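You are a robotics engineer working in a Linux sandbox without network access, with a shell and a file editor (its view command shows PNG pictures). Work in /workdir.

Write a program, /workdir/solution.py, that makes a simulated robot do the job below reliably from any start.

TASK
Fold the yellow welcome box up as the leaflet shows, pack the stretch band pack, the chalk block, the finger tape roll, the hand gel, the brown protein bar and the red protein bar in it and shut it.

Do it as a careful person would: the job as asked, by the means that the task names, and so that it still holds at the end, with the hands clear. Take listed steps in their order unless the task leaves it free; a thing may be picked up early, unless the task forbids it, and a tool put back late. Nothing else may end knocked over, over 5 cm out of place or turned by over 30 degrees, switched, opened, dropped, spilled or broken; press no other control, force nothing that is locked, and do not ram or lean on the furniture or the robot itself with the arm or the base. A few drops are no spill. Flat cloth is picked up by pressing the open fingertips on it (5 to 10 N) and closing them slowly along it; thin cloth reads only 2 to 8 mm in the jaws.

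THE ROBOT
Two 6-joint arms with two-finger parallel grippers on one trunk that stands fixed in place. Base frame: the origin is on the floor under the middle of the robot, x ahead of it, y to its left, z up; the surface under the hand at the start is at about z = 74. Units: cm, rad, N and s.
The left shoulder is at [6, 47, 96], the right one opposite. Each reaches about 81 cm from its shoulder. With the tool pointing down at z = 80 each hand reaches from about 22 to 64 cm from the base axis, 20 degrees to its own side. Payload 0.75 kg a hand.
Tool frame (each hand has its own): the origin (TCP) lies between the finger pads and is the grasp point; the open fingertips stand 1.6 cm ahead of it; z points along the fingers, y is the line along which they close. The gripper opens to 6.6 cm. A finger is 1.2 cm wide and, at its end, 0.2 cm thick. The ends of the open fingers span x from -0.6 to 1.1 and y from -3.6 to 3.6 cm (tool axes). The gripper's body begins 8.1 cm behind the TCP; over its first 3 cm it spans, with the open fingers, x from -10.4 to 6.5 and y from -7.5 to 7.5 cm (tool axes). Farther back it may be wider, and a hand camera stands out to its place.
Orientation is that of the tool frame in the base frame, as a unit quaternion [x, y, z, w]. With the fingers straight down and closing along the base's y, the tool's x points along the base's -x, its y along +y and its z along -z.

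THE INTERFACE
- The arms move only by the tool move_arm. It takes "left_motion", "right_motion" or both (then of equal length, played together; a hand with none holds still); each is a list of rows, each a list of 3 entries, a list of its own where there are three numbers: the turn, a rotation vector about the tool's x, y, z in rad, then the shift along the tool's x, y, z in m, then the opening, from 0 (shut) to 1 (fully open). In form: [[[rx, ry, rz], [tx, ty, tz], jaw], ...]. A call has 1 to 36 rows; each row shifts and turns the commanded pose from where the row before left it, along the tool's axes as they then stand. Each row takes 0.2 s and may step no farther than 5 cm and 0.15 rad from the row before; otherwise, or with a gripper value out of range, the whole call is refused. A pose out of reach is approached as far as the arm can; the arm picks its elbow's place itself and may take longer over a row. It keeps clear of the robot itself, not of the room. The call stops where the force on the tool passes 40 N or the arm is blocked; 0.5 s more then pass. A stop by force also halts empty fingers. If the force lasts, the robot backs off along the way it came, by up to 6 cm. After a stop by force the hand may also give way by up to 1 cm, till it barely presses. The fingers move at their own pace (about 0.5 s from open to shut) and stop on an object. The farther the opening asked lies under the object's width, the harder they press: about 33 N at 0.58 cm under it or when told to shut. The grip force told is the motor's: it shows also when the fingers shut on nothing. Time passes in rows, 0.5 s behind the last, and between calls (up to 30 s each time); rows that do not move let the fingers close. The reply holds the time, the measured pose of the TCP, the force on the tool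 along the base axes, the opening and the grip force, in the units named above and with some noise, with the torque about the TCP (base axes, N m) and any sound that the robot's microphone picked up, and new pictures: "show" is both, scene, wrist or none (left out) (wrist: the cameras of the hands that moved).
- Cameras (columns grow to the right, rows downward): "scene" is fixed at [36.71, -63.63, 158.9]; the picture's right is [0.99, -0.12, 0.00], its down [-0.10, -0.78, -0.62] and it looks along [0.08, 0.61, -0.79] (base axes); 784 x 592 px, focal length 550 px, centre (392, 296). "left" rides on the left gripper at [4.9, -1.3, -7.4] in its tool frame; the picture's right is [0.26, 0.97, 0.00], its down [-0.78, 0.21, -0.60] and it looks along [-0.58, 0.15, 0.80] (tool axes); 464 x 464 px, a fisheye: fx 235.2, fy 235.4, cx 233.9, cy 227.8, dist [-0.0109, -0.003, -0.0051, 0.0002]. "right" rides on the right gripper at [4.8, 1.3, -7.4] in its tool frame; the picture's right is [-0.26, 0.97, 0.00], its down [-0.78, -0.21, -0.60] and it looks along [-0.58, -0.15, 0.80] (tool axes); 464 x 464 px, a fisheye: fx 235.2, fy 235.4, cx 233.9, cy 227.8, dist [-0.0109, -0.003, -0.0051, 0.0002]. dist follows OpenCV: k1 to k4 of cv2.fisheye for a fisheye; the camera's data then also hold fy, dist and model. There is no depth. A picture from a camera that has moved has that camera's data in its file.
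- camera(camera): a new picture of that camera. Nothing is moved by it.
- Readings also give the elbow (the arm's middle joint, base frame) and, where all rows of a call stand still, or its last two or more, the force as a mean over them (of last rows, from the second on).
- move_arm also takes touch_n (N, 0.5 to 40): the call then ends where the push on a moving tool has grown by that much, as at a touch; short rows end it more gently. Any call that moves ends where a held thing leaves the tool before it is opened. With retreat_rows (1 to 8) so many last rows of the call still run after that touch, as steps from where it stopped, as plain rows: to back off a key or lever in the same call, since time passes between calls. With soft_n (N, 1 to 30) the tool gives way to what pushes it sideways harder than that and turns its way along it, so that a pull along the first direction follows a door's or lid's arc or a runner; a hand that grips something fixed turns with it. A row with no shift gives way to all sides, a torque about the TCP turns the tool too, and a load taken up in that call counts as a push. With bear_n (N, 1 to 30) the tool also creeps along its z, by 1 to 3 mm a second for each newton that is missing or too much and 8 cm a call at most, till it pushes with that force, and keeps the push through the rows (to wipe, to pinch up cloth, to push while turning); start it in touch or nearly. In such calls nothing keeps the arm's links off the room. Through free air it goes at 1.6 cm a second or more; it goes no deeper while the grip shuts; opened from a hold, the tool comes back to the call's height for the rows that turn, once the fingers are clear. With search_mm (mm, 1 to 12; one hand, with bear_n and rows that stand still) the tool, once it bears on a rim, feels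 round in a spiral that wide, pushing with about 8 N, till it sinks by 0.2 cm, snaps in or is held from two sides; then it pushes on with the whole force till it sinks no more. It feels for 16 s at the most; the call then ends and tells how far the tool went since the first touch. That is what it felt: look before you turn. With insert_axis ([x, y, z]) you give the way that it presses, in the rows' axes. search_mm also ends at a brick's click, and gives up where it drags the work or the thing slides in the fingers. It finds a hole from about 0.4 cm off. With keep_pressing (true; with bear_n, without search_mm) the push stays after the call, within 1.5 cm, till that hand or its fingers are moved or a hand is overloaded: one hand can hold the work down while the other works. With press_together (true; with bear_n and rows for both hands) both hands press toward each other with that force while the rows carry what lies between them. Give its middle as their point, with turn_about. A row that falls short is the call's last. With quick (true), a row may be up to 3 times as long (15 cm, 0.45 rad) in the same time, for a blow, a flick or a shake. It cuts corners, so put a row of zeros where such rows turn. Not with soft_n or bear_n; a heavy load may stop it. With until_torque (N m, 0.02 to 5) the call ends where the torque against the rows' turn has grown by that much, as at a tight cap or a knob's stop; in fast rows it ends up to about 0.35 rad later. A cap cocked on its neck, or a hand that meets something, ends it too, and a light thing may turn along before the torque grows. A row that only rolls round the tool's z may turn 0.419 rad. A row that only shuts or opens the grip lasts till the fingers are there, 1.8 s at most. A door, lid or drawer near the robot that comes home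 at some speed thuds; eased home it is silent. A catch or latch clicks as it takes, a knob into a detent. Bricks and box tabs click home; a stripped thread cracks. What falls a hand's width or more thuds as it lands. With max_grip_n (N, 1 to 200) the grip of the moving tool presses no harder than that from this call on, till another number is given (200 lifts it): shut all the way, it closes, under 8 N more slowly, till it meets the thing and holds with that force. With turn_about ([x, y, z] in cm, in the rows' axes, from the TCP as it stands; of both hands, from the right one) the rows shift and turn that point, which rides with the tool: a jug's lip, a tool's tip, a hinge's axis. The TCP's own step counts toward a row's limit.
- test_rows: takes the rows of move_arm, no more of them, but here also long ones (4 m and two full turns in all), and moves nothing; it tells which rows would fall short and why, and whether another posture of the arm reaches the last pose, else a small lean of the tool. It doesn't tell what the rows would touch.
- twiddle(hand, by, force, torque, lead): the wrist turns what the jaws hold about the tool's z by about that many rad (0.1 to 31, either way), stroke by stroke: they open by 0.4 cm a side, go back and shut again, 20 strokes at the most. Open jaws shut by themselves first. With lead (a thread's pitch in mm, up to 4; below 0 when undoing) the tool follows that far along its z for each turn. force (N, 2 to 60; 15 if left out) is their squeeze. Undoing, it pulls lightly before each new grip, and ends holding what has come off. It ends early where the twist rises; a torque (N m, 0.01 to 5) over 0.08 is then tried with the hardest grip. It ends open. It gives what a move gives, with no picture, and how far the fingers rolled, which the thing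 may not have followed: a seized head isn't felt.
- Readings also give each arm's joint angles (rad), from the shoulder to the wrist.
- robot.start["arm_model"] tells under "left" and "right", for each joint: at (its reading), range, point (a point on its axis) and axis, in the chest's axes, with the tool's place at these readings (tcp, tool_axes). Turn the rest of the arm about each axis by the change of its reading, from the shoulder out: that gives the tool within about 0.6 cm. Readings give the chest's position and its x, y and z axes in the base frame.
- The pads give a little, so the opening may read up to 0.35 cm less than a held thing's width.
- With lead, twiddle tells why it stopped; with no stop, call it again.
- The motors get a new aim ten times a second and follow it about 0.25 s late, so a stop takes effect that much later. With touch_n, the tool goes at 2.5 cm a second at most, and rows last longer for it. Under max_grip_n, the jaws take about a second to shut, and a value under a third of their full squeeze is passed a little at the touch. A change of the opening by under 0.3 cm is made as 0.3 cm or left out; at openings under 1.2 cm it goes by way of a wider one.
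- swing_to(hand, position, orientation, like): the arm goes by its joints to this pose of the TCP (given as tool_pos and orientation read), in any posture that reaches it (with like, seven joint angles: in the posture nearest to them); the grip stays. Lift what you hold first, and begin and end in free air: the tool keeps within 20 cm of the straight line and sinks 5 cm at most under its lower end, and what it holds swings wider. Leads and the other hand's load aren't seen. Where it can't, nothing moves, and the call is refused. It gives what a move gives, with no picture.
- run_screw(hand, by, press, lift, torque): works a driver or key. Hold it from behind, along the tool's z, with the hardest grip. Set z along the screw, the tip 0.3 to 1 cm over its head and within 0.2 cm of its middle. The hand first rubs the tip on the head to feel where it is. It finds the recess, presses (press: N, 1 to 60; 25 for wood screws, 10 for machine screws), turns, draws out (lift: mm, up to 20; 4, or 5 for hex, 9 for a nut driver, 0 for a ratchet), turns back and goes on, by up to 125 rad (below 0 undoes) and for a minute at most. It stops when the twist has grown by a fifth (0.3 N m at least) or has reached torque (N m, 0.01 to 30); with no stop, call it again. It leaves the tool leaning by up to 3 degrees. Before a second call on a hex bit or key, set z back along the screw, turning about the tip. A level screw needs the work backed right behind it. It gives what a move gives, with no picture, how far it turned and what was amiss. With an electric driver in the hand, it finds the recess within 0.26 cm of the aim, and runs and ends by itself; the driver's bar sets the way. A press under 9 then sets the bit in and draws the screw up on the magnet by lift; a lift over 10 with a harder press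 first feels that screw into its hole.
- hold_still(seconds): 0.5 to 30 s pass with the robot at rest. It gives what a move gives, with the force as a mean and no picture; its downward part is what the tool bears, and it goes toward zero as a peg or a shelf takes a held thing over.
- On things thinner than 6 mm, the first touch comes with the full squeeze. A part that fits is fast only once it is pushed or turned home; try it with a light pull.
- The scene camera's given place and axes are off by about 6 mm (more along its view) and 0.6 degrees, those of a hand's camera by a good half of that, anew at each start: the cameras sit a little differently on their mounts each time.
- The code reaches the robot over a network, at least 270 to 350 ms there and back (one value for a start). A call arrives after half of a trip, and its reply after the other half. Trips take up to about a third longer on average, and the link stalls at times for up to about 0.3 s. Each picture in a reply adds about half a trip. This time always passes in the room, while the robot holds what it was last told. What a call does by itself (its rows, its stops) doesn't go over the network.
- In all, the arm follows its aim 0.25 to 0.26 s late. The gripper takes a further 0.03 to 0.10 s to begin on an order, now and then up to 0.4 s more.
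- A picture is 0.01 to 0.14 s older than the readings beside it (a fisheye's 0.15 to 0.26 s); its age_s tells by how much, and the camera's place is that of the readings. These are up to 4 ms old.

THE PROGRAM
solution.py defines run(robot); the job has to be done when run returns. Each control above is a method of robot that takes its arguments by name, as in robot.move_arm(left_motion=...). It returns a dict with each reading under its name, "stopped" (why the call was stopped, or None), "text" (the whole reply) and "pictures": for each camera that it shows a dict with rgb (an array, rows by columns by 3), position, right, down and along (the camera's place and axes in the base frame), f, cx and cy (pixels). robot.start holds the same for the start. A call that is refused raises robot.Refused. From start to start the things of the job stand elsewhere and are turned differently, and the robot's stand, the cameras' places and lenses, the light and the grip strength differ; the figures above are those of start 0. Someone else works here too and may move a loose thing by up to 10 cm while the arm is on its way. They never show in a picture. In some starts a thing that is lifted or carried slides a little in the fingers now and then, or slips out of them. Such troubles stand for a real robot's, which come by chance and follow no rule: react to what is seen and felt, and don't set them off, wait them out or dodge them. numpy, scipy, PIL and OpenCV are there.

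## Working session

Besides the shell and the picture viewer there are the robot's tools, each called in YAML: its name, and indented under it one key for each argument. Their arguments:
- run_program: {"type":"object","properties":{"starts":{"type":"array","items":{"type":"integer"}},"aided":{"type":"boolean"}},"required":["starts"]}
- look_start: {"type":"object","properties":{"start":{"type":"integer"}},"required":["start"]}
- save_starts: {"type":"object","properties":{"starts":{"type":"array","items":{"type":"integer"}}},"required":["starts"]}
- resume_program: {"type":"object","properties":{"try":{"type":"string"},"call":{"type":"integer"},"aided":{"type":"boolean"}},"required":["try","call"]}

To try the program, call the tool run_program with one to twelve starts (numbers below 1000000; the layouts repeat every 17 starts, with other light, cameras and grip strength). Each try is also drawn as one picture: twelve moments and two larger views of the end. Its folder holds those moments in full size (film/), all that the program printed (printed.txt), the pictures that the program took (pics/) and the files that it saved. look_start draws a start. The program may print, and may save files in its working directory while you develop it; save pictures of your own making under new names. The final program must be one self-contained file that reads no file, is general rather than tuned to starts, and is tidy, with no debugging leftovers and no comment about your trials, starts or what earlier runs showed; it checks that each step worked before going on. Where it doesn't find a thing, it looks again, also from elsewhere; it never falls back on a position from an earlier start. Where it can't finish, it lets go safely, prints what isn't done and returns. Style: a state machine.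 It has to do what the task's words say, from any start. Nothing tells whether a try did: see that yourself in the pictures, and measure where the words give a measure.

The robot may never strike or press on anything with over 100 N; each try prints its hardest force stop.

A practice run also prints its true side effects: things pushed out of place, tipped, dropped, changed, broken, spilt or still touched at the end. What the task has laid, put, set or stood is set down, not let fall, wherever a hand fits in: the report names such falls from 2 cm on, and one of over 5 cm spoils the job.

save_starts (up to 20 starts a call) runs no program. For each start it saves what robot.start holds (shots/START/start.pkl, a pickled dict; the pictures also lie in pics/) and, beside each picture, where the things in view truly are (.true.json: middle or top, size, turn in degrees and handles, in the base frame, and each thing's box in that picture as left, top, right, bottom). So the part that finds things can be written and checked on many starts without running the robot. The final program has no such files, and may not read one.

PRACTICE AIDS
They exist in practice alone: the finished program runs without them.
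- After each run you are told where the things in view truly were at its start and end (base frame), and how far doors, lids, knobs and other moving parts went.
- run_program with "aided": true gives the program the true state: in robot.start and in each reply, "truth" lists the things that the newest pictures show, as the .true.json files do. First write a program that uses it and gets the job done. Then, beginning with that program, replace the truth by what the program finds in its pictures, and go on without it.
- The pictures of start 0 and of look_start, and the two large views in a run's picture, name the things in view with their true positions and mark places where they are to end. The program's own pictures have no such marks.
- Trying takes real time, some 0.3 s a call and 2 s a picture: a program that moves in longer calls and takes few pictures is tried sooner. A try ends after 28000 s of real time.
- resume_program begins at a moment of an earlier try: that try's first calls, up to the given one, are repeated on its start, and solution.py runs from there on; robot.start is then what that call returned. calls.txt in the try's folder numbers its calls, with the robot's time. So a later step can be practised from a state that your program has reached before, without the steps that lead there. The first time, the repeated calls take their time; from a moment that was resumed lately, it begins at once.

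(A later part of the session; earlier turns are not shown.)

```bash
cd /workdir && cat dev/box.py dev/plan.py
```

```text
CARD = 0.3
U, V = np.array([1.0, 0.0, 0.0]), np.array([0.0, 1.0, 0.0])


class Panel:
    """A convex piece of the blank, in the flat blank's axes; its hinge runs through pivot, and it lies toward out."""

    def __init__(self, parent, pivot, out, outline):
        self.parent = parent
        self.pivot = np.array([*pivot, CARD / 2])
        self.out = np.array([*out, 0.0])
        self.axis = np.cross(self.out, UP)
        outline = np.array(outline, float)
        self.outline = outline if cv2.contourArea(outline.astype(np.float32), True) > 0 else outline[::-1]
        along = np.roll(self.outline, -1, 0) - self.outline
        self.normals = along[:, ::-1] * [1, -1] / np.linalg.norm(along, axis=1)[:, None]
        self.offsets = (self.normals * self.outline).sum(1)
        self.width = ((self.outline - pivot) @ np.array(out)).max()

    def covers(self, uv):
        return (uv @ self.normals.T <= self.offsets).all(-1)


def lay_out_blank():
    def strip(half, v0, v1, taper=0.0):
        return [(-half, v0), (half, v0), (half - taper, v1), (taper - half, v1)]

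    panels = {'base': Panel(None, (0, 0), (0, 1), strip(10.65, -8.65, 8.65)),
              'front': Panel('base', (0, 8.65), (0, 1), strip(10.8, 8.65, 14.15)),
              'rim': Panel('front', (0, 14.15), (0, 1), strip(10.3, 14.15, 14.81)),
              'inner': Panel('rim', (0, 14.81), (0, 1), strip(10.3, 14.81, 20.15)),
              'back': Panel('base', (0, -8.65), (0, -1), strip(10.8, -8.65, -14.16)),
              'lid': Panel('back', (0, -14.16), (0, -1), strip(10.21, -14.16, -30.48)),
              'tuck': Panel('lid', (0, -30.48), (0, -1), strip(9.7, -30.48, -35.1, 1.0))}
    for side, s in (('near', -1), ('far', 1)):
        flip = np.array([s, 1])
        panels[side + ' side'] = Panel('base', (s * 10.65, 0), (s, 0),
                                       np.array([(10.65, -8.31), (16.15, -8.31), (16.15, 8.31), (10.65, 8.31)]) * flip)
        panels[side + ' wing'] = Panel('lid', (s * 10.21, -22.3), (s, 0), np.array(
            [(10.21, -14.7), (12.05, -15.4), (13.1, -16.6), (14.05, -18.15), (14.88, -20.2), (14.88, -27.9), (10.21, -29.9)]) * flip)
        panels[side + ' tab'] = Panel('inner', (s * 6.0, 20.15), (0, 1),
                                      np.array([(4.2, 20.15), (7.7, 20.15), (7.5, 20.45), (4.4, 20.45)]) * flip)
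        for end, t in (('front', 1), ('back', -1)):
            panels[f'{side} {end} ear'] = Panel(side + ' side', (s * 13.4, t * 8.31), (0, t), np.array(
                [(11.0, 8.31), (16.0, 8.31), (16.0, 12.1), (15.12, 14.3), (11.0, 14.3)]) * [s, t])
    return panels


PANELS = lay_out_blank()


def sample_edges(spacing=0.5):
    """Points along every panel's outline: {name: (points, outward normals, whether the edge is a crease)}."""
    samples = {}
    for name, panel in PANELS.items():
        points, normals = [], []
        for a, b, normal in zip(panel.outline, np.roll(panel.outline, -1, 0), panel.normals):
            n = int(np.linalg.norm(b - a) / spacing)
            points += [a + (b - a) * (k + 0.5) / n for k in range(n)]
            normals += [normal] * n
        points, normals = np.array(points), np.array(normals)
        joined = [other for key, other in PANELS.items() if key == panel.parent or other.parent == name]
        crease = np.any([other.covers(points + normals * 0.02) for other in joined], 0)
        samples[name] = (np.c_[points, np.full(len(points), CARD / 2)], np.c_[normals, np.zeros(len(points))], crease)
    return samples


EDGES = sample_edges()


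class Box:
    """The box's pose (origin under the middle of its floor, v toward its front) and its folds in degrees."""

    def __init__(self, R, p, folds=None):
        self.R, self.p = np.array(R, float), np.array(p, float)
        self.folds = MappingProxyType({name: 0.0 for name in PANELS} if folds is None else dict(folds))

    def __call__(self, u, v=None, z=0.0):
        return self.p + self.R @ (u if v is None else np.array([u, v, z], float))

    def folded(self, folds):
        return Box(self.R, self.p, {**self.folds, **folds})

    @property
    def yaw(self):
        return np.degrees(np.arctan2(self.R[1, 0], self.R[0, 0]))

    @cached_property
    def frames(self):
        """For each panel the turn and shift that take it from the flat blank to where it is."""
        frames = {}
        for name, panel in PANELS.items():
            R, t = frames.get(panel.parent, (self.R, self.p))
            r = spin(panel.axis, self.folds[name])
            frames[name] = (R @ r, R @ (panel.pivot - r @ panel.pivot) + t)
        return frames

    @cached_property
    def heights(self):
        return {name: (PANELS[name].outline @ R[2, :2]).max() + t[2] for name, (R, t) in self.frames.items()}

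    @property
    def top(self):
        return max(self.heights.values())

    def depth(self, eye, rays):
        """How far along each ray the first panel lies."""
        nearest = np.full(len(rays), np.inf)
        for name, (R, t) in self.frames.items():
            start, way = (eye - t) @ R, rays @ R
            far = (CARD / 2 - start[2]) / np.where(np.abs(way[:, 2]) < 1e-6, 1e-6, way[:, 2])
            hit = (far > 0) & PANELS[name].covers(start[:2] + way[:, :2] * far[:, None])
            nearest = np.where(hit, np.minimum(nearest, far), nearest)
        return nearest


ARM_REACH = 60.2
WRIST = 20.0
STAND = (19.5, 79.0, 83.8)
FINGER_BALLS = np.array([[0.3, 0.4, 0.0, 0.7], [0.2, 0.9, -1.6, 1.2], [0, 1.4, -3.7, 1.8], [0, 1.6, -6.0, 2.2]])
BODY_BALLS = np.array([[0, y, -8.9, 2.7] for y in (-5.7, -2.9, 0, 2.9, 5.7)]
                      + [[4.9, 0, -8.3, 2.5], [-5, 0, -12.3, 2.3], [-8.2, 0, -11, 3.1],
                         [0, 0, -13, 3.8], [0, 0, -17, 3.4], [0, 0, -WRIST, 3.7]])
TIP_BALLS = 4


def balls(arm, poses):
    """Balls (x, y, z, radius) that wrap the hand and forearm in each pose; those at the fingertips come first."""
    out = []
    for R, p, jaw, _ in poses:
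        finger = FINGER_BALLS + [0, jaw / 2, 0, 0]
        hand = np.vstack([np.stack([finger, finger * [1, -1, 1, 1]], 1).reshape(-1, 4), BODY_BALLS])
        hand[:, :3] = hand[:, :3] @ R.T + p
        span = hand[-1, :3] - arm.kin.shoulder
        rise = np.sqrt(max(ARM_REACH ** 2 - span @ span, 0)) / 2
        toward_elbow = unit(UP * rise - span / 2)
        out.append(np.vstack([hand] + [np.r_[hand[-1, :3] + toward_elbow * d, 3.2] for d in (6, 12, 18)]))
    return np.array(out)


def gap_between(a, b):
    a, b = a.reshape(-1, 4), b.reshape(-1, 4)
    return (np.linalg.norm(a[:, None, :3] - b[:, :3], axis=-1) - a[:, None, 3] - b[:, 3]).min()


def gap_to_box(body, box, skip=()):
    body, gap = body.reshape(-1, 4), np.inf
    for name, (R, t) in box.frames.items():
        panel = PANELS[name]
        if name not in skip and box.heights[name] > TABLE + 0.8:
            own = (body[:, :3] - t) @ R
            beside = (own[:, :2] @ panel.normals.T - panel.offsets).max(1).clip(0)
            gap = min(gap, (np.hypot(beside, own[:, 2] - CARD / 2) - body[:, 3]).min() - CARD / 2)
    return gap


def margins(arm, poses, box, skip=()):
    """What is to spare, in cm, in reach and toward the table, the robot's stand, the leaflet and the box."""
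    body = balls(arm, poses)
    upper = body[:, TIP_BALLS:].reshape(-1, 4)
    wrists = np.array([p - R[:, 2] * WRIST for R, p, _, _ in poses])
    off_stand = np.hypot((upper[:, 0] - STAND[0]).clip(0), (upper[:, 2] - STAND[2]).clip(0))
    return np.array([(ARM_REACH - np.linalg.norm(wrists - arm.kin.shoulder, axis=1).max() - 1.0) * 0.7,
                     (upper[:, 2] - upper[:, 3]).min() - TABLE,
                     (off_stand - upper[:, 3]).min(),
                     FAR_LIMIT - (upper[:, 0] + upper[:, 3] - 0.3 * (upper[:, 2] - TABLE)).max(),
                     gap_to_box(body, box, skip)])


FAR_LIMIT = 66.0
ENOUGH = 1.5
TOO_TIGHT = -0.2


def followable(arm, poses):
    q = arm.kin.solve(*poses[0][:2])[0]
    for R, p, _, load in poses:
        q, miss = arm.kin.inverse(R, p, q)
        if miss > 0.02 or q[1] + max(arm.give(q, load)[1], 0.02) > 1.16 or q[4] < 0.22 or abs(q[5]) > 2.98:
            return False
    return True


class Candidate:
    """One way for an arm to do something; its poses are worked out and checked only when asked for."""

    def __init__(self, arm, option, poses_of, box, skip):
        self.arm, self.option, self.poses_of, self.box, self.skip = arm, option, poses_of, box, skip

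    @cached_property
    def poses(self):
        return self.poses_of(*self.option)

    @cached_property
    def spare(self):
        ends = self.poses[::max(1, len(self.poses) - 1)]
        return margins(self.arm, self.poses + [above(pose, self.box, part) for pose in ends for part in (0.25, 0.6)], self.box, self.skip).min()

    @cached_property
    def body(self):
        return balls(self.arm, self.poses + [above(pose, self.box) for pose in self.poses])

    @cached_property
    def followable(self):
        return followable(self.arm, self.poses)


def candidates(arm, options, poses_of, box, skip=()):
    return [Candidate(arm, option, poses_of, box, skip) for option in options]


def choose(dislike, *groups):
    """One candidate from each group: the least disliked ones that leave enough room, to each other as well."""
    best, best_rating = None, -np.inf
    rated = [(dislike(*(value for one in team for value in one.option)), team) for team in product(*groups)]
    for cost, team in sorted(rated, key=lambda entry: entry[0]):
        needed = max(best_rating + cost, TOO_TIGHT)
        if needed >= ENOUGH:
            break
        if all(one.spare > needed for one in team):
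            spare = min([one.spare for one in team] + [gap_between(a.body, b.body) - 1.5 for a, b in combinations(team, 2)])
            if spare > needed and all(one.followable for one in team):
                best, best_rating, SPARE[0] = team, min(spare, ENOUGH) - cost, spare
    if best is None:
        raise Setback('a place is out of reach')
    return [value for one in best for value in one.option]


SPARE = [0]


def above(pose, box, part=1.0):
    """The pose drawn up, and a little back along the fingers, till they clear the box."""
    lowest = min((pose.p + pose.R @ lowest_corner(pose.R, y))[2] for y in (-3.3, 3.3))
    rise = max(0.0, max(TABLE + 8.5, box.top + 2.5) - lowest) * part
    slant = pose.R[:, 2] * [1, 1, 0]
    return Pose(pose.R, pose.p + (UP - slant * min(1.0, 0.3 / max(np.linalg.norm(slant), 1e-6))) * rise, pose.jaw)


class Hinge:
    """A panel's hinge as it lies in the room: out points along the unfolded panel, up the way it folds."""

    def __init__(self, box, name):
        panel = PANELS[name]
        R, t = box.frames[panel.parent]
        self.middle, self.axis, self.out, self.up = R @ panel.pivot + t, R @ panel.axis, R @ panel.out, R @ UP
        self.width = panel.width
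        self.length = np.ptp(panel.outline @ panel.axis[:2])

    def radial(self, degrees):
        return spin(self.axis, degrees) @ self.out

    def point(self, along, radius, degrees, behind=0.0):
        """A point beside the panel's back when it is folded by so many degrees."""
        return self.middle + self.axis * along + self.radial(degrees) * radius - self.radial(degrees + 90) * behind

    def tool(self, arm, tilt, lean, flip=1):
        """Jaws across a level hinge, leant along it away from the shoulder and tilted about it; and the outer finger."""
        away = self.axis * np.sign(self.axis @ (self.middle - arm.kin.shoulder))
        R = spin(self.axis, tilt) @ tool_axes(leaning(away, lean), x=-away * flip)
        return R, np.sign(R[:, 1] @ self.out)

    def torque(self, degrees, rest):
        """About what the crease resists with, in N cm."""
        return CREASE_TORQUE * self.length * np.clip((degrees - rest) / (18 + 0.6 * max(rest, 0)), 0, 1)


CREASE_TORQUE = 1.1


def rest_after(peak):
    return 0.63 * (peak - 10)


def peak_for(rest):
    return rest / 0.63 + 10


DWELL = 10.0


FINGER_TIP = np.array([[-0.1, 0.0, 1.6], [0.95, 0.0, 1.6], [0.95, 0.2, 1.6], [-0.1, 0.2, 1.6]])
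FINGER_TAPER = np.array([[-0.3, 0.0, -1], [0.14, 0.0, -1], [0.14, 0.5, -1], [-0.3, 0.5, -1]])


def tip_against(R, finger, point, push, edgeward, depth):
    """Where a fingertip's middle lies when the finger, so deep inside a panel's free edge, pushes on it at a point."""
    mirror = np.array([1, finger, 1])
    corners = ((FINGER_TIP - FINGER_TIP.mean(0)) * mirror) @ R.T
    taper = (FINGER_TAPER * mirror) @ R.T
    hull = np.vstack([corners, corners + taper * (depth / (taper @ edgeward).clip(0.6))[:, None]])
    return point - push * (hull @ push).max()


def with_tip_at(R, jaw, finger, tip, force=(0, 0, 0)):
    reach = R @ ((FINGER_TIP.mean(0) + [0, jaw / 2, 0]) * [1, finger, 1])
    return Pose(R, tip - reach, float(jaw), np.r_[force, np.cross(reach, force)])
```

```bash
cd /workdir && cat dev/hands.py dev/dbg.py dev/e9.py
```

```text
DIG = 15.0
HOLD = 31.0


class Hands:
    """What the two hands can do to the card."""

    def __init__(self, robot):
        self.rig = Rig(robot)
        self.left, self.right = self.rig.arms
        self.box = None
        self.holder = None

    def other(self, arm):
        return self.right if arm is self.left else self.left

    def move(self, ways, **options):
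        if not self.rig.move(ways, **options):
            raise Setback('an arm was stopped')

    def go(self, arm, *way, **options):
        self.move({arm: way}, **options)

    def note_folds(self, folds):
        self.box = self.box.folded(folds)

    def lift(self, arm):
        if arm is self.holder:
            self.holder = None
        self.rig.go(arm, Pose(), above(Pose(*arm.aim, arm.jaw), self.box))
        if arm.lost:
            self.rig.swing(arm, arm.R, arm.p + UP * 1.5)

    def travel(self, arm, pose):
        """Go to a pose over the top of everything; the other hand makes room if it is in the way."""
        if arm.lost or arm is self.holder:
            self.lift(arm)
        start, goal = above(Pose(*arm.aim, arm.jaw), self.box), above(pose, self.box)
        q0, q1 = arm.kin.inverse(start.R, start.p, arm.q)[0], arm.kin.solve(goal.R, goal.p)[0]
        stages = np.linspace(0, 1, 3 + int(np.abs(q1 - q0).max() / 0.27))[1:-1]
        way = [start] + [above(Pose(*arm.kin.forward(q0 + (q1 - q0) * t), pose.jaw), self.box) for t in stages] + [goal, pose]
        other = self.other(arm)
        if gap_between(balls(arm, way[1:]), balls(other, [Pose(*other.aim, other.jaw)])) < 0.7:
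            note('conflict', arm.name)
            self.park(other)
        self.go(arm, *way, turn=0.14)

    def park(self, arm):
        p = np.array([33, np.sign(arm.kin.shoulder[1]) * 32, TABLE + 20])
        if np.linalg.norm(arm.aim[1] - p) > 1:
            self.travel(arm, Pose(tool_axes(-UP, x=-level(p - arm.kin.shoulder)), p, FULL_OPENING))

    def calibrate(self):
        sightings = []
        for arm in self.rig.arms:
            self.park(self.other(arm))
            side, shots = np.sign(arm.kin.shoulder[1]), []
            for (u, v, z), lean, bank, roll in (((0, 5, 15), 10, 0, 0), ((-8, 2, 11), 0, 15, 60),
                                                ((6, 8, 12), 30, -15, -50), ((8, -6, 11), 35, 10, 30)):
                p = self.box(u, v * side - 6, z)
                away = level(p - arm.kin.shoulder)
                R = spin(away, bank * side) @ tool_axes(leaning(away, lean), x=-away) @ spin(UP, roll * side)
                self.travel(arm, Pose(R, p, FULL_OPENING))
                picture = self.rig.picture(arm)
                shots.append((View(picture), arm.told[0], arm.q_now, find_mount(picture, arm)))
            arm.camera_shift = np.median([mount for *_, mount in shots if mount is not None], 0)
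            for view, R, q, _ in shots:
                view.eye = view.eye + R @ arm.camera_shift
                seen, agreement, covariance = fit_outline(view, self.box, spread=LOOSE)
                if agreement > 0.7:
                    sightings.append((arm, q, seen, covariance))
        self.box = calibrate(self.rig.arms, sightings, self.box)
        self.rig.take(self.rig.reply)
        for arm in self.rig.arms:
            arm.rebase()

    def look(self, arm, free=()):
        view = arm.view(self.rig.picture(arm))
        seen, agreement, covariance = fit_outline(view, self.box, free)
        self.box = flat_box(*seen.p[:2], seen.yaw, seen.folds)
        return agreement, covariance

    def survey(self, arm, u, v, free=()):
        """Look down at a place of the box."""
        def poses(lean):
            away = level(self.box(u, v) - arm.kin.shoulder)
            return [Pose(tool_axes(leaning(away, lean), x=-away), self.box(u, v, 13) + away * 4, FULL_OPENING)]
        option = choose(lambda lean: lean / 100, candidates(arm, product(range(10, 60, 5)), poses, self.box))
        self.travel(arm, poses(*option)[0])
        return self.look(arm, free)

    def pressing(self, arm, point, lean, roll, bank=0.0, force=0.0):
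        away = level(point - arm.kin.shoulder)
        return touching(spin(away, bank) @ tool_axes(leaning(away, lean), x=-away) @ spin(UP, roll), point, force=-UP * force)

    def drag(self, goal, spots):
        """Slide the card to a goal with a fingertip of each hand on it, at spots {arm: (u, v)}."""
        start = self.box
        turn = (goal.yaw - start.yaw + 180) % 360 - 180
        stages = [flat_box(*(start.p + (goal.p - start.p) * t)[:2], start.yaw + turn * t, start.folds)
                  for t in np.linspace(0, 1, 9)]
        ways = {}
        for arm, spot in spots.items():
            def poses(lean, roll, stage=start):
                return [self.pressing(arm, stage(*spot, CARD), lean, roll)]
            option = choose(lambda lean, roll: lean / 200 - min(0, margins(arm, poses(lean, roll, goal), goal).min() - 1),
                            candidates(arm, product(range(10, 50, 5), (-30, 0, 30)), poses, start))
            first = poses(*option)[0]
            pull = unit(goal(*spot) - start(*spot)) * 2.2
            ways[arm] = [first] + [touching(first.R, stage(*spot, CARD - 0.1), force=pull * (k > 0) - UP * 5)
                                   for k, stage in enumerate(stages)]
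            self.travel(arm, raised(first, 1.0))
        done = self.rig.move({arm: way[:2] for arm, way in ways.items()}, step=0.6)
        done = done and self.rig.move({arm: way[2:] for arm, way in ways.items()}, step=2.0)
        self.box = stages[-1] if done else start
        self.rig.move({arm: [raised(Pose(arm.aim[0], arm.p, 0.0), 1.0), above(Pose(arm.aim[0], arm.p, 0.0), self.box)] for arm in ways})

    def set_to_work(self, arm, options, poses, skip, dislike, panel, unease):
        """Bring a hand over the start of its work, and press a flat panel down with the other where unease(point) is least."""
        other = self.other(arm)
        corners = PANELS[panel].outline
        spots = product(*[np.linspace(low + 1.9, high - 1.9, 8)
                          for low, high in zip(corners.min(0), corners.max(0))])
        points = [self.box(*spot, CARD) for spot in spots]
        works = [work for work in candidates(arm, options, lambda *o: poses(*o, count=6), self.box, skip) if work.spare > TOO_TIGHT]
        works = sorted(works, key=lambda work: dislike(*work.option) - min(work.spare, ENOUGH))[:24]
        uneases = {(work.option, k): unease(point, *work.option) for work in works for k, point in enumerate(points)}
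        likely = sorted(range(len(points)), key=lambda k: min((uneases[work.option, k] for work in works), default=0)
                        + max(0, np.linalg.norm((points[k] - other.kin.shoulder)[:2]) - 67) / 3)[:21]

        def hold(k, lean, roll, bank, force=0.0):
            return self.pressing(other, points[k] - UP * 0.1 * (force > 0), lean, roll, bank, force)

        def cost(*values):
            option, (k, lean, roll, bank) = values[:-4], values[-4:]
            return dislike(*option) + uneases[option, k] + lean / 200 + abs(roll) / 500 + abs(bank) / 100
        holds = candidates(other, product(likely, range(10, 48, 6), range(-90, 91, 30), (-15, 0, 15)), lambda *o: [hold(*o, HOLD)], self.box)
        values = choose(cost, works, holds)
        option, grip = values[:-4], values[-4:]
        note('work', arm.name, option, 'hold', (points[grip[0]] - self.box.p) @ self.box.R, grip[1:], SPARE[0], uneases[tuple(option), grip[0]])
        self.travel(arm, above(poses(*option, count=6)[0], self.box))
        self.travel(other, raised(hold(*grip), 0.8))
        self.go(other, hold(*grip), hold(*grip, force=HOLD - 7), step=0.5, rest=1)
        self.go(other, hold(*grip, force=HOLD - 7 + np.clip(HOLD + 2 - np.linalg.norm(other.force), 0, 8)))
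        self.holder = other
        return option

    def trace(self, arm, way, msg, n=4, **options):
        for k in range(0, len(way), n):
            self.go(arm, *way[k:k + n], show='both' if VERBOSE else None, **options)
            if VERBOSE:
                say(arm, msg); angles(self.rig)

    def start_flap(self, arm, name, along, tilt, lean, flip, width, jaw, thrust):
        """Raise a flat flap by friction, with a fingertip pushed hard against its edge, till the crease takes a set.

        Gives how far from its expected place the edge was felt, or None if the finger slipped off."""
        hinge, holder = Hinge(self.box, name), self.holder
        R, outer = hinge.tool(arm, -tilt, lean, flip)

        def pose(angle, push, outside=0.0, down=0.0):
            force = hinge.radial(angle + 90) * hinge.torque(angle, 0) / width * (push > 0) - hinge.radial(angle) * push - UP * down
            return touching(R, hinge.point(along, width + outside, angle, CARD / 2), jaw, outer, force)
        self.go(arm, raised(pose(0, 0, 1.2), 0.7))
        self.go(arm, pose(0, 0, 1.2, 3), pose(0, 5, -0.15, 3), step=0.7, rest=1)
        miss = arm.p - pose(0, 0).p
        felt = miss - hinge.axis * (miss @ hinge.axis)
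        note('felt', felt @ hinge.out, felt[2])
        hinge.middle = hinge.middle + felt
        holding = Pose(load=holder.load)
        bracing = Pose(load=holding.load + np.r_[hinge.out * thrust * 0.4, 0, 0, 0])
        self.move({arm: [pose(0, 0, 0.5, 3), pose(0, 0, 0.5, DIG), pose(0, thrust, 0, DIG)], holder: [holding] * 3 + [bracing]}, step=0.7)
        say(arm, 'dug'); say(holder)
        self.go(arm, *[pose(angle, thrust) for angle in (4, 14, 25, 36)], step=1.2, show='wrist')
        say(arm, 'started'); angles(self.rig)
        slipped = (arm.aim[1] - arm.p) @ hinge.radial(36) > 1.1
        self.move({arm: [pose(22, thrust / 2), pose(12, 0, 1.2)], holder: [holding]}, step=0.8)
        if slipped:
            return None
        self.note_folds({name: np.degrees(0.9 / width)})
        return felt

    def sweep_poses(self, arm, name, peak, along, tilt, lean, flip, width, jaw, count):
        """Poses in which the outer finger's pad gets under a flap's raised edge and takes it over to a peak angle."""
        hinge, rest = Hinge(self.box, name), self.box.folds[name]
        R, outer = hinge.tool(arm, -tilt, lean, flip)
        flush = 88 - tilt
        first = min(width * np.sin(np.radians(min(rest, 90))), 1.7)
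        poses = []
        for angle in np.linspace(rest, peak, count):
            depth = max(first, np.interp(angle, (30, flush), (0.0, 1.7)))
            tip = hinge.point(along, width, angle, CARD / 2) - hinge.radial(max(angle, flush)) * depth
            push = hinge.radial(angle + 90) * hinge.torque(angle, rest) / (width - depth * (angle > flush))
            thrust = -hinge.radial(angle) * np.interp(angle, (30, 60), (4, 0)) - UP * 3 * (tip[2] < TABLE + 0.3)
            poses.append(touching(R, tip, jaw, outer, push + thrust))
        return [Pose(R, poses[0].p + hinge.out * 1.2, jaw, poses[0].load * [0, 0, 1, 0, 0, 0])] + poses

    def fold_flap(self, arm, name, alongs, panel, peak, width=None, press=0.0, dwell=0.0, jaw=FULL_OPENING, slant=10):
        """Fold a flap about its level hinge to a peak angle, from which it springs back part of the way."""
        width = width or PANELS[name].width
        hinge = Hinge(self.box, name)

        def poses(*option, count):
            return self.sweep_poses(arm, name, peak, *option, width, jaw, count)

        def unease(point, along, *_):
            edge, lift = hinge.point(along, width, 0), hinge.torque(90, 0) / width
            centre = ((point * HOLD - edge * lift) / (HOLD - lift) - self.box.p) @ self.box.R
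            tipping = (PANELS[panel].normals @ centre[:2] - PANELS[panel].offsets).max()
            return abs((point - edge) @ hinge.axis) / 12 + max(0, tipping + 0.7)
        option = self.set_to_work(arm, product(alongs, (slant, 15), range(0, 46, 5), (1, -1)), poses, carried_by(name),
                                  lambda along, tilt, lean, flip: alongs.index(along) / 10 + abs(tilt - slant) / 20 + lean / 100 - flip / 10,
                                  panel, unease)
        for thrust in (10.0, 13.0, 16.0):
            self.look(arm)
            felt = self.start_flap(arm, name, *option, width, jaw, thrust) if self.box.folds[name] < 3 else np.zeros(3)
            if felt is not None:
                break
            self.lift(arm)
        else:
            raise Setback(f'the finger slips off the {name}')
        way = [pose._replace(p=pose.p + felt) for pose in poses(*option, count=15)]
        self.go(arm, way[0], step=1.5)
        self.trace(arm, way[1:], 'sweep', n=5, step=0.8)
        if press:
            self.go(arm, Pose(load=arm.load * (1 + press / np.linalg.norm(arm.load[:3]))), show='wrist'); angles(self.rig, 'pressed')
        if dwell:
            self.rig.take(self.rig.robot.hold_still(seconds=dwell))
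        self.note_folds({name: max(self.box.folds[name], rest_after(peak))})
        back = poses(*option, count=5)[:0:-1]
        self.go(arm, *[raised(pose, 0.3) for pose in back], step=1.5)
        self.lift(arm)

    def ear_poses(self, arm, name, angles, lean, flip):
        """Poses in which the jaws hold an ear by its top edge as it goes round its upright hinge."""
        hinge = Hinge(self.box.folded({PANELS[name].parent: 88}), name)
        z = leaning(hinge.middle - arm.kin.shoulder, lean)
        return [with_tip_at(tool_axes(z, y=hinge.radial(angle + 90) * flip), 0.0, 0, hinge.point(0, 3.6, angle) + UP * 1.1)
                for angle in angles]

    def turn_ear(self, arm, name, peak):
        rest = self.box.folds[name]

        def poses(lean, flip, count):
            way = self.ear_poses(arm, name, np.linspace(rest, peak, count), lean, flip)
            return [way[0]._replace(jaw=4.5)] + way
        option = self.set_to_work(arm, product(range(0, 16, 5), (-1, 1)), poses, carried_by(PANELS[name].parent),
                                  lambda lean, flip: lean / 12, 'base', lambda point, *_: np.linalg.norm((point - self.box.p)[:2]) / 20)
        self.look(arm)
        way = poses(*option, count=13)
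        self.go(arm, way[0], step=2)
        self.go(arm, way[1], rest=3, max_grip_n=20)
        say(arm, 'gripped')
        self.trace(arm, way[2:], 'ear', n=6, step=1.0)
        self.rig.take(self.rig.robot.hold_still(seconds=DWELL))
        self.note_folds({name: rest_after(peak)})
        back = self.ear_poses(arm, name, np.linspace(peak, rest_after(peak), 6), *option)
        self.go(arm, *back, back[-1]._replace(jaw=3.0), rest=2, step=1.5, max_grip_n=200)
        self.lift(arm)

    def roll_poses(self, arm, along, lean, count, last=243):
        """Poses in which the inner finger stands the front wall up and rolls the inner wall over, the outer one behind the wall."""
        front = Hinge(self.box, 'front')
        rest = self.box.folds['front']
        poses = []
        for total in np.linspace(rest - 8, last, count):
            box = self.box.folded({'front': min(total, 91), 'rim': np.clip(total - 91, 0, 90), 'inner': max(total - 181, 0)})
            hinge, angle = Hinge(box, 'inner'), box.folds['inner']
            R, outer = front.tool(arm, -np.interp(total, (45, 110), (30, 0)), lean)
            point, push = hinge.point(along, 3.7, angle, CARD / 2), hinge.radial(angle + 90)
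            tip = tip_against(R, -outer, point, push, hinge.radial(angle), 1.6 * (total < 130))
            span = (front.middle - tip) @ front.out + np.interp(total, (170, 215), (1.3, 0.25))
            force = -front.out * np.interp(total, (rest, 91, 110, 150, 190), (0, 3, 4, 2, 0)) \
                - UP * np.interp(total, (91, 120, 180, 205), (0, 6, 8, 10))
            poses.append(with_tip_at(R, np.clip(span, 0, FULL_OPENING), -outer, tip, force))
        return poses

    def roll_front(self, arm):
        option = self.set_to_work(arm, product((0, -2, 2), range(0, 31, 5)), lambda *o, count: self.roll_poses(arm, *o, count + 3, 190),
                                  carried_by('front'), lambda along, lean: abs(along) / 10 + lean / 100,
                                  'base', lambda point, *_: abs((point - self.box.p) @ self.box.R[:, 0]) / 8)
        self.look(arm)
        way = self.roll_poses(arm, *option, 25)
        self.go(arm, way[0])
        self.go(arm, *way[1:19], step=0.9, show='both'); angles(self.rig)
        self.lift(self.other(arm))
        self.trace(arm, way[19:], 'roll', n=3, step=0.9)
        self.squeeze_front(arm)

    def squeeze_front(self, arm):
        """With the jaws astride the front wall: bring the inner wall upright and draw its tabs into their slots."""
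        hinge = Hinge(self.box, 'front')
        arm.rebase()
        tip = arm.p + arm.R[:, 2] * 1.6
        p = arm.p + hinge.out * ((hinge.middle - tip) @ hinge.out - 0.33) + UP * (TABLE + 1.4 - tip[2])
        self.go(arm, Pose(p=p, jaw=0.0), rest=4, step=0.3, show='wrist')
        say(arm, 'squeezed'); angles(self.rig)
        arm.rebase()
        self.rig.go(arm, Pose(load=np.r_[-UP * 30, 0, 0, 0]), rest=2, show='wrist')
        say(arm, 'drawn'); angles(self.rig)
        self.rig.go(arm, Pose(), Pose(jaw=FULL_OPENING), rest=1)
        self.note_folds({name: 90.0 for name in ('front', 'rim', 'inner', 'near side', 'far side', 'near front ear', 'far front ear')})
        self.lift(arm)

    def press_rim(self, arm):
        def poses(lean, force=0.0):
            R = tool_axes(leaning(-self.box.R[:, 1], lean), x=self.box.R[:, 1])
            return [touching(R, self.box(0, 8.05, 5.85), force=-UP * force)]
        option = choose(lambda lean: lean / 10, candidates(arm, product(range(0, 30, 5)), poses, self.box, carried_by('front')))
        self.travel(arm, raised(poses(*option)[0], 0.9))
        self.look(arm)
        self.go(arm, raised(poses(*option)[0], 0.8))
        self.rig.settle(arm)
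        self.rig.go(arm, *poses(*option), *poses(*option, force=22.0), step=0.5, rest=1)
        self.lift(arm)

import pickle, copy
np.set_printoptions(precision=2, suppress=True, linewidth=200)
LOG=[]; TRUTH={}; MARKS={}; BASE=[0]
def short(n): return n.replace('yellow welcome box','').strip().replace('right ','near ').replace('left ','far ').replace('wall top','rim').replace(' wall','').replace('lid flap','tuck').replace('lid ','')
def N(): return '#%d'%(BASE[0]+len(LOG))
_take=Rig.take
def _t(self,reply):
    if reply is not self.reply:
        LOG.append(dict(reply,aim={a.name:a.aim for a in self.arms},cmd={a.name:a.command for a in self.arms},cal={a.name:(a.offset,a.camera_shift,a.camera_turn) for a in self.arms}))
        if 'truth' in reply: TRUTH.update({short(t['name']):t for t in reply['truth']})
        if reply['stopped']: print(N(),'STOP',reply['stopped'][:120])
        for l in reply['text'].split('\n'):
            if 'sound' in l or 'heard' in l or 'out of reach' in l: print(N(),l[-110:])
    return _take(self,reply)
Rig.take=_t
def dump(g):
    pickle.dump([g.robot.start]+LOG,open('log.pkl','wb')); pickle.dump(MARKS,open('marks.pkl','wb'))
def mark(h,name):
    MARKS[name]=copy.deepcopy(dict(call=BASE[0]+len(LOG),truth=TRUTH,box=(h.box.R,h.box.p,dict(h.box.folds)),
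        holder=h.holder and h.holder.name,extra={k:v for k,v in h.__dict__.items() if k not in('rig','left','right','box','holder')},
        arms=[({k:v for k,v in a.__dict__.items() if k!='kin'},a.kin.__dict__) for a in h.rig.arms]))
    print('MARK',name,N())
def restore(robot,m,cls=None):
    h=object.__new__(cls or Hands); g=h.rig=object.__new__(Rig); g.robot=robot; g.reply=robot.start; arms=[]
    for d,k in m['arms']:
        a=object.__new__(Arm); a.__dict__.update(d); a.kin=object.__new__(Kinematics); a.kin.__dict__.update(k); arms.append(a)
    g.arms=tuple(arms); g.left,g.right=h.left,h.right=arms; h.box=Box(*m['box']); h.__dict__.update(m['extra']); TRUTH.update(m['truth']); BASE[0]=m['call']
    h.holder=m['holder'] and getattr(h,m['holder'])
    return h
def from_log(robot,run,i,call):
    log=pickle.load(open('/workdir/runs/%s/log.pkl'%run,'rb')); live=robot.start
    class Fake: start=log[0]
    h=Hands(Fake); g=h.rig; g.robot=robot; g.reply=live
    for e in log[:i+1]:
        if 'truth' in e: TRUTH.update({short(t['name']):t for t in e['truth']})
        if 'box' in e: h.box=flat_box(*e['box'][0][:2],e['box'][1],e['box'][2])
    for a in g.arms:
        a.offset,a.camera_shift,a.camera_turn=log[i]['cal'][a.name]; a.read(live); a.command=log[i]['cmd'][a.name]; a.lost=False; a.jaw=6.6 if a.opening>6 else a.opening; a.rebase()
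    BASE[0]=call
    return h
def say(a,msg=''):
    print(N(),a.name[0],msg,'d',a.p-a.aim[1],'F',np.round(a.force),'op',a.opening,'SHORT %.1f'%a.short if getattr(a,'short',0)>0.05 else '')
def angles(g,msg=''):
    t={short(t['name']):t for t in g.reply.get('truth',[])}; b=t.get('')
    print('   T',msg,b and '%.1f %.1f %.0f/%d'%(*b['centre'][:2],(b['yaw']+360)%360-180,b['tilt']),' '.join('%s=%.0f'%(''.join(w[0] for w in k.split()) if ' ' in k else k,v['now']) for k,v in sorted(t.items()) if 'now' in v and abs(v['now'])>0.7))
def true_box(T=None):
    T=TRUTH if T is None else {short(t['name']):t for t in T}; b=T['']
    return flat_box(*b['centre'][:2],b['yaw']+180,{k:T[k]['now'] if k in T and 'now' in T[k] else 0.0 for k in PANELS})
def note(*a): print(N(),*[np.round(x,2) if isinstance(x,float) else x for x in a])
def peek(h,msg='',arm=None):
    h.rig.go(arm or h.left,Pose(load=(arm or h.left).load),show='both'); angles(h.rig,msg)
_look=Hands.look
def _l(s,a,free=()):
    q,C=_look(s,a,free); b=s.box
    print('   V',b.p[:2],'%.1f q %.2f'%(b.yaw,q),{k:round(b.folds[k]) for k in free},'sd',np.sqrt(np.diag(C))[:2],np.round(np.degrees(np.sqrt(np.diag(C))[5:]),1),end=''); angles(s.rig)
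    LOG[-1]['box']=(b.p,b.yaw,dict(b.folds))
    if USE_TRUE_FOLDS:
        s.box=b.folded({k:TRUTH[k]['now'] for k in b.folds if k in TRUTH and 'now' in TRUTH[k]})
    return q,C
Hands.look=_l
USE_TRUE_FOLDS=True
VERBOSE=True
def resume(robot,run,name): return restore(robot,pickle.load(open('/workdir/runs/%s/marks.pkl'%run,'rb'))[name])
def run(robot):
    h=resume(robot,'043_start0','far wing'); g=h.rig; L,R=g.arms
    try:
        h.fold_flap(R,'near wing',[1.8,0],'lid',155,dwell=10); h.look(R); mark(h,'near wing')
        h.park(L); h.survey(R,0,-25); peek(h,'',R)
    finally: dump(g)
```

```bash
cd /workdir && cat dev/sight.py mk.sh off.py dry.py t1.py mont.py; ls runs | tail -12
```

```text
class View:
    """A picture with its camera."""

    def __init__(self, picture):
        self.rgb = np.asarray(picture['rgb'])
        self.eye = np.array(picture['position'], float)
        self.R = Rotation.from_matrix(np.stack([picture[k] for k in ('right', 'down', 'along')], 1)).as_matrix()
        self.focal = np.array([picture['f'], picture.get('fy', picture['f'])])
        self.centre = np.array([picture['cx'], picture['cy']])
        self.lens = picture['dist'] if picture.get('model') == 'fisheye' else None
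        smooth = cv2.GaussianBlur(self.rgb.astype(np.float32), (0, 0), 0.8)
        self.light = smooth[..., :2].mean(-1)
        self.card = self.card_map(smooth)

    def card_map(self, smooth):
        """+1 where a pixel shows card, -1 where it shows something else, 0 where it is too dark to tell."""
        r, g, b = np.moveaxis(smooth, -1, 0) + 1
        yellow = np.clip((0.52 - b / self.light.clip(1)) / 0.1, -1, 1)
        yellow = np.minimum(yellow, np.clip((0.19 - np.abs(g / r - 0.8)) / 0.05, -1, 1))
        return (yellow * np.clip((self.light - 45) / 25, 0, 1)).astype(np.float32)

    def bend(self, angle):
        return angle * (1 + sum(k * angle ** (2 * n + 2) for n, k in enumerate(self.lens)))

    def project(self, points):
        d = (points - self.eye) @ self.R
        r = np.maximum(np.linalg.norm(d[..., :2], axis=-1), 1e-9)
        if self.lens is None:
            scale = 1 / np.maximum(d[..., 2], 1e-3)
        else:
            scale = self.bend(np.minimum(np.arctan2(r, d[..., 2]), 1.5)) / r
        return self.centre + self.focal * d[..., :2] * scale[..., None]

    def rays(self, pixels):
        xy = (pixels - self.centre) / self.focal
        r = np.maximum(np.linalg.norm(xy, axis=-1), 1e-9)
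        angle = np.arctan(r) if self.lens is None else np.minimum(r, 1.4)
        for _ in range(0 if self.lens is None else 5):
            angle = np.minimum(angle + r - self.bend(angle), 1.5)
        return np.concatenate([xy * (np.sin(angle) / r)[..., None], np.cos(angle)[..., None]], -1) @ self.R.T

    def shows(self, pixels, margin=4):
        inside = ((pixels > margin) & (pixels < np.array(self.light.shape[::-1]) - margin)).all(-1)
        return inside if self.lens is None else inside & (np.linalg.norm(pixels - self.centre, axis=-1) < 245 - margin)

    @staticmethod
    def sample(image, pixels):
        pixels = pixels.astype(np.float32)
        return cv2.remap(image, pixels[..., 0], pixels[..., 1], cv2.INTER_LINEAR)


def outline_in(view, box):
    """The points of the box's outline that a view shows against its surroundings."""
    frames = box.frames
    points, outward, owners = [], [], []
    for name, (R, t) in frames.items():
        flat, normals, _ = EDGES[name]
        facing = np.sign(((view.eye - t) @ R)[2] - CARD / 2)
        points.append((flat + UP * facing * CARD / 2) @ R.T + t)
        outward.append(normals @ R.T)
        owners += [name] * len(flat)
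    points, outward, owners = np.vstack(points), np.vstack(outward), np.array(owners)
    along = np.vstack([np.cross(EDGES[name][1], UP) @ R.T for name, (R, t) in frames.items()])
    pixels = view.project(points)
    tangent = view.project(points + along * 0.05) - pixels
    size = np.linalg.norm(tangent, axis=1).clip(1e-6)
    normal = tangent[:, ::-1] * [1, -1] / size[:, None]
    normal *= np.sign(((view.project(points + outward * 0.05) - pixels) * normal).sum(1))[:, None]
    keep = view.shows(pixels)
    for offset, covered in ((7, False), (3, False), (-5, True)):
        keep &= np.isfinite(box.depth(view.eye, view.rays(pixels + normal * offset))) == covered
    return points[keep], pixels[keep], normal[keep], owners[keep], np.minimum(size[keep] / 0.4, 1.5)


def match_outline(view, pixels, normal, reach):
    """How far along each normal the card ends in the picture, and how clearly."""
    width = max(3, reach // 3)
    steps = np.arange(-reach - width, reach + width + 1)
    line = pixels[:, None] + normal[:, None] * steps[:, None]
    profile = view.sample(view.card, line) * view.shows(line, 0)
    total = np.c_[np.zeros(len(pixels)), np.cumsum(profile, 1)]
    at = np.arange(width, len(steps) - width)
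    inside, outside = (total[:, at] - total[:, at - width]) / width, (total[:, at + width + 1] - total[:, at + 1]) / width
    score = (inside - outside) / 2
    best = np.argmax(score - 0.25 * (steps[at] / reach) ** 2, 1).clip(1, len(at) - 2)
    rows = np.arange(len(pixels))
    before, here, after = (score[rows, best + k] for k in (-1, 0, 1))
    fine = np.clip(0.5 * (before - after) / np.minimum(before - 2 * here + after, -1e-3), -0.5, 0.5)
    return steps[at][best] + fine, np.clip((here - 0.55) / 0.25, 0, 1)


LOOSE = (2.0, 2.0, 1.5, 0.06, 0.06, 0.1)
ON_TABLE = (2.0, 2.0, 0.1, 0.004, 0.004, 0.15)


def fit_outline(view, box, free=(), spread=ON_TABLE, reaches=(40, 30, 22, 15, 10, 7, 5, 4, 4)):
    """Move the box, and the folds that are free, till its outline lies on the one in the picture."""
    prior = np.r_[spread, [0.4] * len(free)]
    moved = np.zeros(len(prior))
    for reach in reaches:
        points, pixels, normal, owners, size = outline_in(view, box)
        if len(points) < 10:
            return box, 0.0, np.diag(prior ** 2)
        miss, clear = match_outline(view, pixels, normal, reach)
        slope = np.stack([((view.project(points + e * 0.01) - pixels) * normal).sum(1) for e in np.eye(3)], 1) / 0.01
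        columns = [slope, np.cross(points - box.p, slope)]
        for name in free:
            R, t = box.frames[name]
            carried = np.isin(owners, carried_by(name))
            lever = np.cross(R @ PANELS[name].axis, points - (R @ PANELS[name].pivot + t))
            columns.append(((lever * slope).sum(1) * carried)[:, None])
        J, step = np.hstack(columns), np.zeros(len(prior))
        for scale in (reach, reach / 2, reach / 4):
            weight = clear * size / (1 + ((miss - J @ step) / scale) ** 2) ** 2 / (8 * scale ** 2)
            H = J.T @ (J * weight[:, None]) + np.diag(prior ** -2)
            step = np.linalg.solve(H, J.T @ (weight * miss) - moved / prior ** 2)
        moved += step
        folds = {name: box.folds[name] + np.degrees(angle) for name, angle in zip(free, step[6:])}
        box = Box(rot(step[3:6]) @ box.R, box.p + step[:3], {**box.folds, **folds})
    seen = np.abs(view.sample(view.card, (pixels - normal * 5)[None]) * view.sample(view.card, (pixels + normal * 5)[None]))[0] > 0.5
    agree = (clear > 0.3) & (np.abs(miss) < 2.5)
    return box, (agree & seen).sum() / max(seen.sum(), 10), np.linalg.inv(H)


def carried_by(name):
    return [name] + [n for key, panel in PANELS.items() if panel.parent == name for n in carried_by(key)]


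FINGER_END = np.array([[1.16, 1.03, 0.1], [0.95, 0.0, 1.6], [-0.1, 0.0, 1.6], [-0.61, 0.13, 0.1]])


def find_mount(picture, arm):
    """How far the hand camera sits from its given place (tool axes), told by the open fingertips; None if unseen."""
    view = View(picture)
    R, p = arm.told
    view.eye, view.R = (view.eye - p) @ R, R.T @ view.R
    light = cv2.GaussianBlur(view.rgb.max(-1).astype(np.float32), (0, 0), 0.7) + 20
    shifts = np.stack(np.meshgrid(*[np.arange(-28, 28.1, 0.5)] * 2), -1).reshape(-1, 1, 2)
    slopes, found = [], []
    for side in (-1, 1):
        corners = (FINGER_END + [0, arm.opening / 2, 0]) * [1, side, 1]
        points = np.vstack([np.linspace(a, b, 10)[1:-1] for a, b in zip(corners[:-1], corners[1:])])
        pixels = view.project(points)
        along = view.project(points + np.repeat(np.diff(corners, axis=0), 8, 0) * 0.01) - pixels
        normal = along[:, ::-1] * [-side, side] / np.linalg.norm(along, axis=1)[:, None]
        outside, inside = (view.sample(light, pixels + shifts + normal * k) for k in (1.2, -1.2))
        contrast = (outside - inside).mean(1)
        best = np.argmax(contrast)
        if np.percentile(np.log(outside[best] / inside[best]), 20) < 0.3:
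            return None
        found.append(shifts[best, 0])
        slopes.append(np.stack([(view.project(points - e * 0.1) - pixels).mean(0) / 0.1 for e in np.eye(3)], 1))
    return np.linalg.lstsq(np.vstack(slopes), np.concatenate(found), rcond=None)[0]


def flat_box(x, y, yaw, folds=None):
    return Box(spin(UP, yaw), [x, y, TABLE], folds)


def calibrate(arms, sightings, box):
    """Joint offsets and camera turns from fits (arm, joint angles, box, covariance) of the blank lying still."""
    spread = np.r_[np.tile(np.radians([0.9, 0.6, 0.6, 2.5, 2.0, 2.5, 0.35, 0.35, 0.35]), 2), 5, 5, 20]
    weights = [np.linalg.cholesky(np.linalg.inv(C[:6, :6] / 4 + np.diag([0.06] * 3 + [0.002] * 3) ** 2)).T
               for _, _, _, C in sightings]

    def misses(x):
        x = x * spread
        true = flat_box(box.p[0] + x[18], box.p[1] + x[19], box.yaw + x[20])
        out = [x / spread]
        for (arm, q, seen, _), weight in zip(sightings, weights):
            own = x[9 * arms.index(arm):][:9]
            (R0, p0), (R1, p1) = arm.kin.forward(q), arm.kin.forward(q + own[:6])
            turn = R0 @ rot(own[6:]).T @ R1.T
            out.append(weight @ np.r_[seen.p - p0 - turn @ (true.p - p1), rotvec(seen.R @ true.R.T @ turn.T)])
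        return np.concatenate(out)

    x = least_squares(misses, np.zeros(21), loss='soft_l1').x * spread
    for k, arm in enumerate(arms):
        arm.offset, arm.camera_turn = x[9 * k:9 * k + 6], rot(x[9 * k + 6:9 * k + 9])
    return flat_box(box.p[0] + x[18], box.p[1] + x[19], box.yaw + x[20])
#!/bin/bash
cd /workdir/dev; cat "$@" > ../solution.py; python3 -m py_compile ../solution.py; date
# offline: load the built solution and a marked state, without a robot
import sys
exec(open('/workdir/solution.py').read())
class NoRobot: start={}
def load(run,name): return resume(NoRobot,run,name)
exec(open('/workdir/off.py').read())
class Done(Exception): pass
def dry(h,f,*a,**k):
    h.travel=lambda *a:None; h.go=lambda *a,**k:None; h.holder=None
    def stop(*a,**k): raise Done
    h.look=stop; t=time.time()
    try: getattr(h,f)(*a,**k)
    except Done: pass
    except Setback as e: print('SETBACK',e)
import time
exec(open('/workdir/dry.py').read())
h=load('038_start0','seated'); L,R=h.rig.arms
f=dict(h.box.folds)
A={'near wing':[1.8,0],'far wing':[-1.8,0],'tuck':[3,5,1]}
for x,y,yaw in ((43.5,6,0),(43.5,7,0),(42.5,7,0),(44.5,7,0),(43.5,7,-4),(43.5,7,4)):
    print(x,y,yaw); t=time.time()
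    h.box=flat_box(x,y,yaw,f)
    for n in ('tuck','far wing','near wing'):
        dry(h,'fold_flap',R,n,A[n],'lid',160); h.note_folds({n:98})
import sys,cv2,numpy as np,glob,os
def mont(files,cols,out='v/a.png',w=None,gam=1.0):
    ims=[]
    for f in files:
        im=cv2.imread(f)
        if w: im=cv2.resize(im,(w,int(im.shape[0]*w/im.shape[1])),interpolation=cv2.INTER_AREA)
        im=(255*(im/255.)**gam).astype(np.uint8)
        cv2.putText(im,os.path.basename(f)[:-4],(4,14),0,0.5,(255,255,255),1)
        ims.append(im)
    H=max(i.shape[0] for i in ims); W=max(i.shape[1] for i in ims)
    ims=[np.pad(i,((0,H-i.shape[0]),(0,W-i.shape[1]),(0,0))) for i in ims]
    while len(ims)%cols: ims.append(np.zeros_like(ims[0]))
    cv2.imwrite(out,np.vstack([np.hstack(ims[k:k+cols]) for k in range(0,len(ims),cols)]))
if __name__=='__main__':
    d=sorted(glob.glob('runs/%s*'%sys.argv[1]))[-1]; cols=int(sys.argv[2]); w=int(sys.argv[3]) or None
    fs=[]
    for a in sys.argv[4:]:
        fs+=sorted(glob.glob(d+'/'+(a if '/' in a else 'pics/'+a)+'*.png'))
    mont(fs,cols,w=w,gam=0.8)
034_start0
035_start0
036_start0
037_start0
038_start0
039_start0
040_start0
041_start0
042_start0
043_start0
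044_start0
045_start0
```

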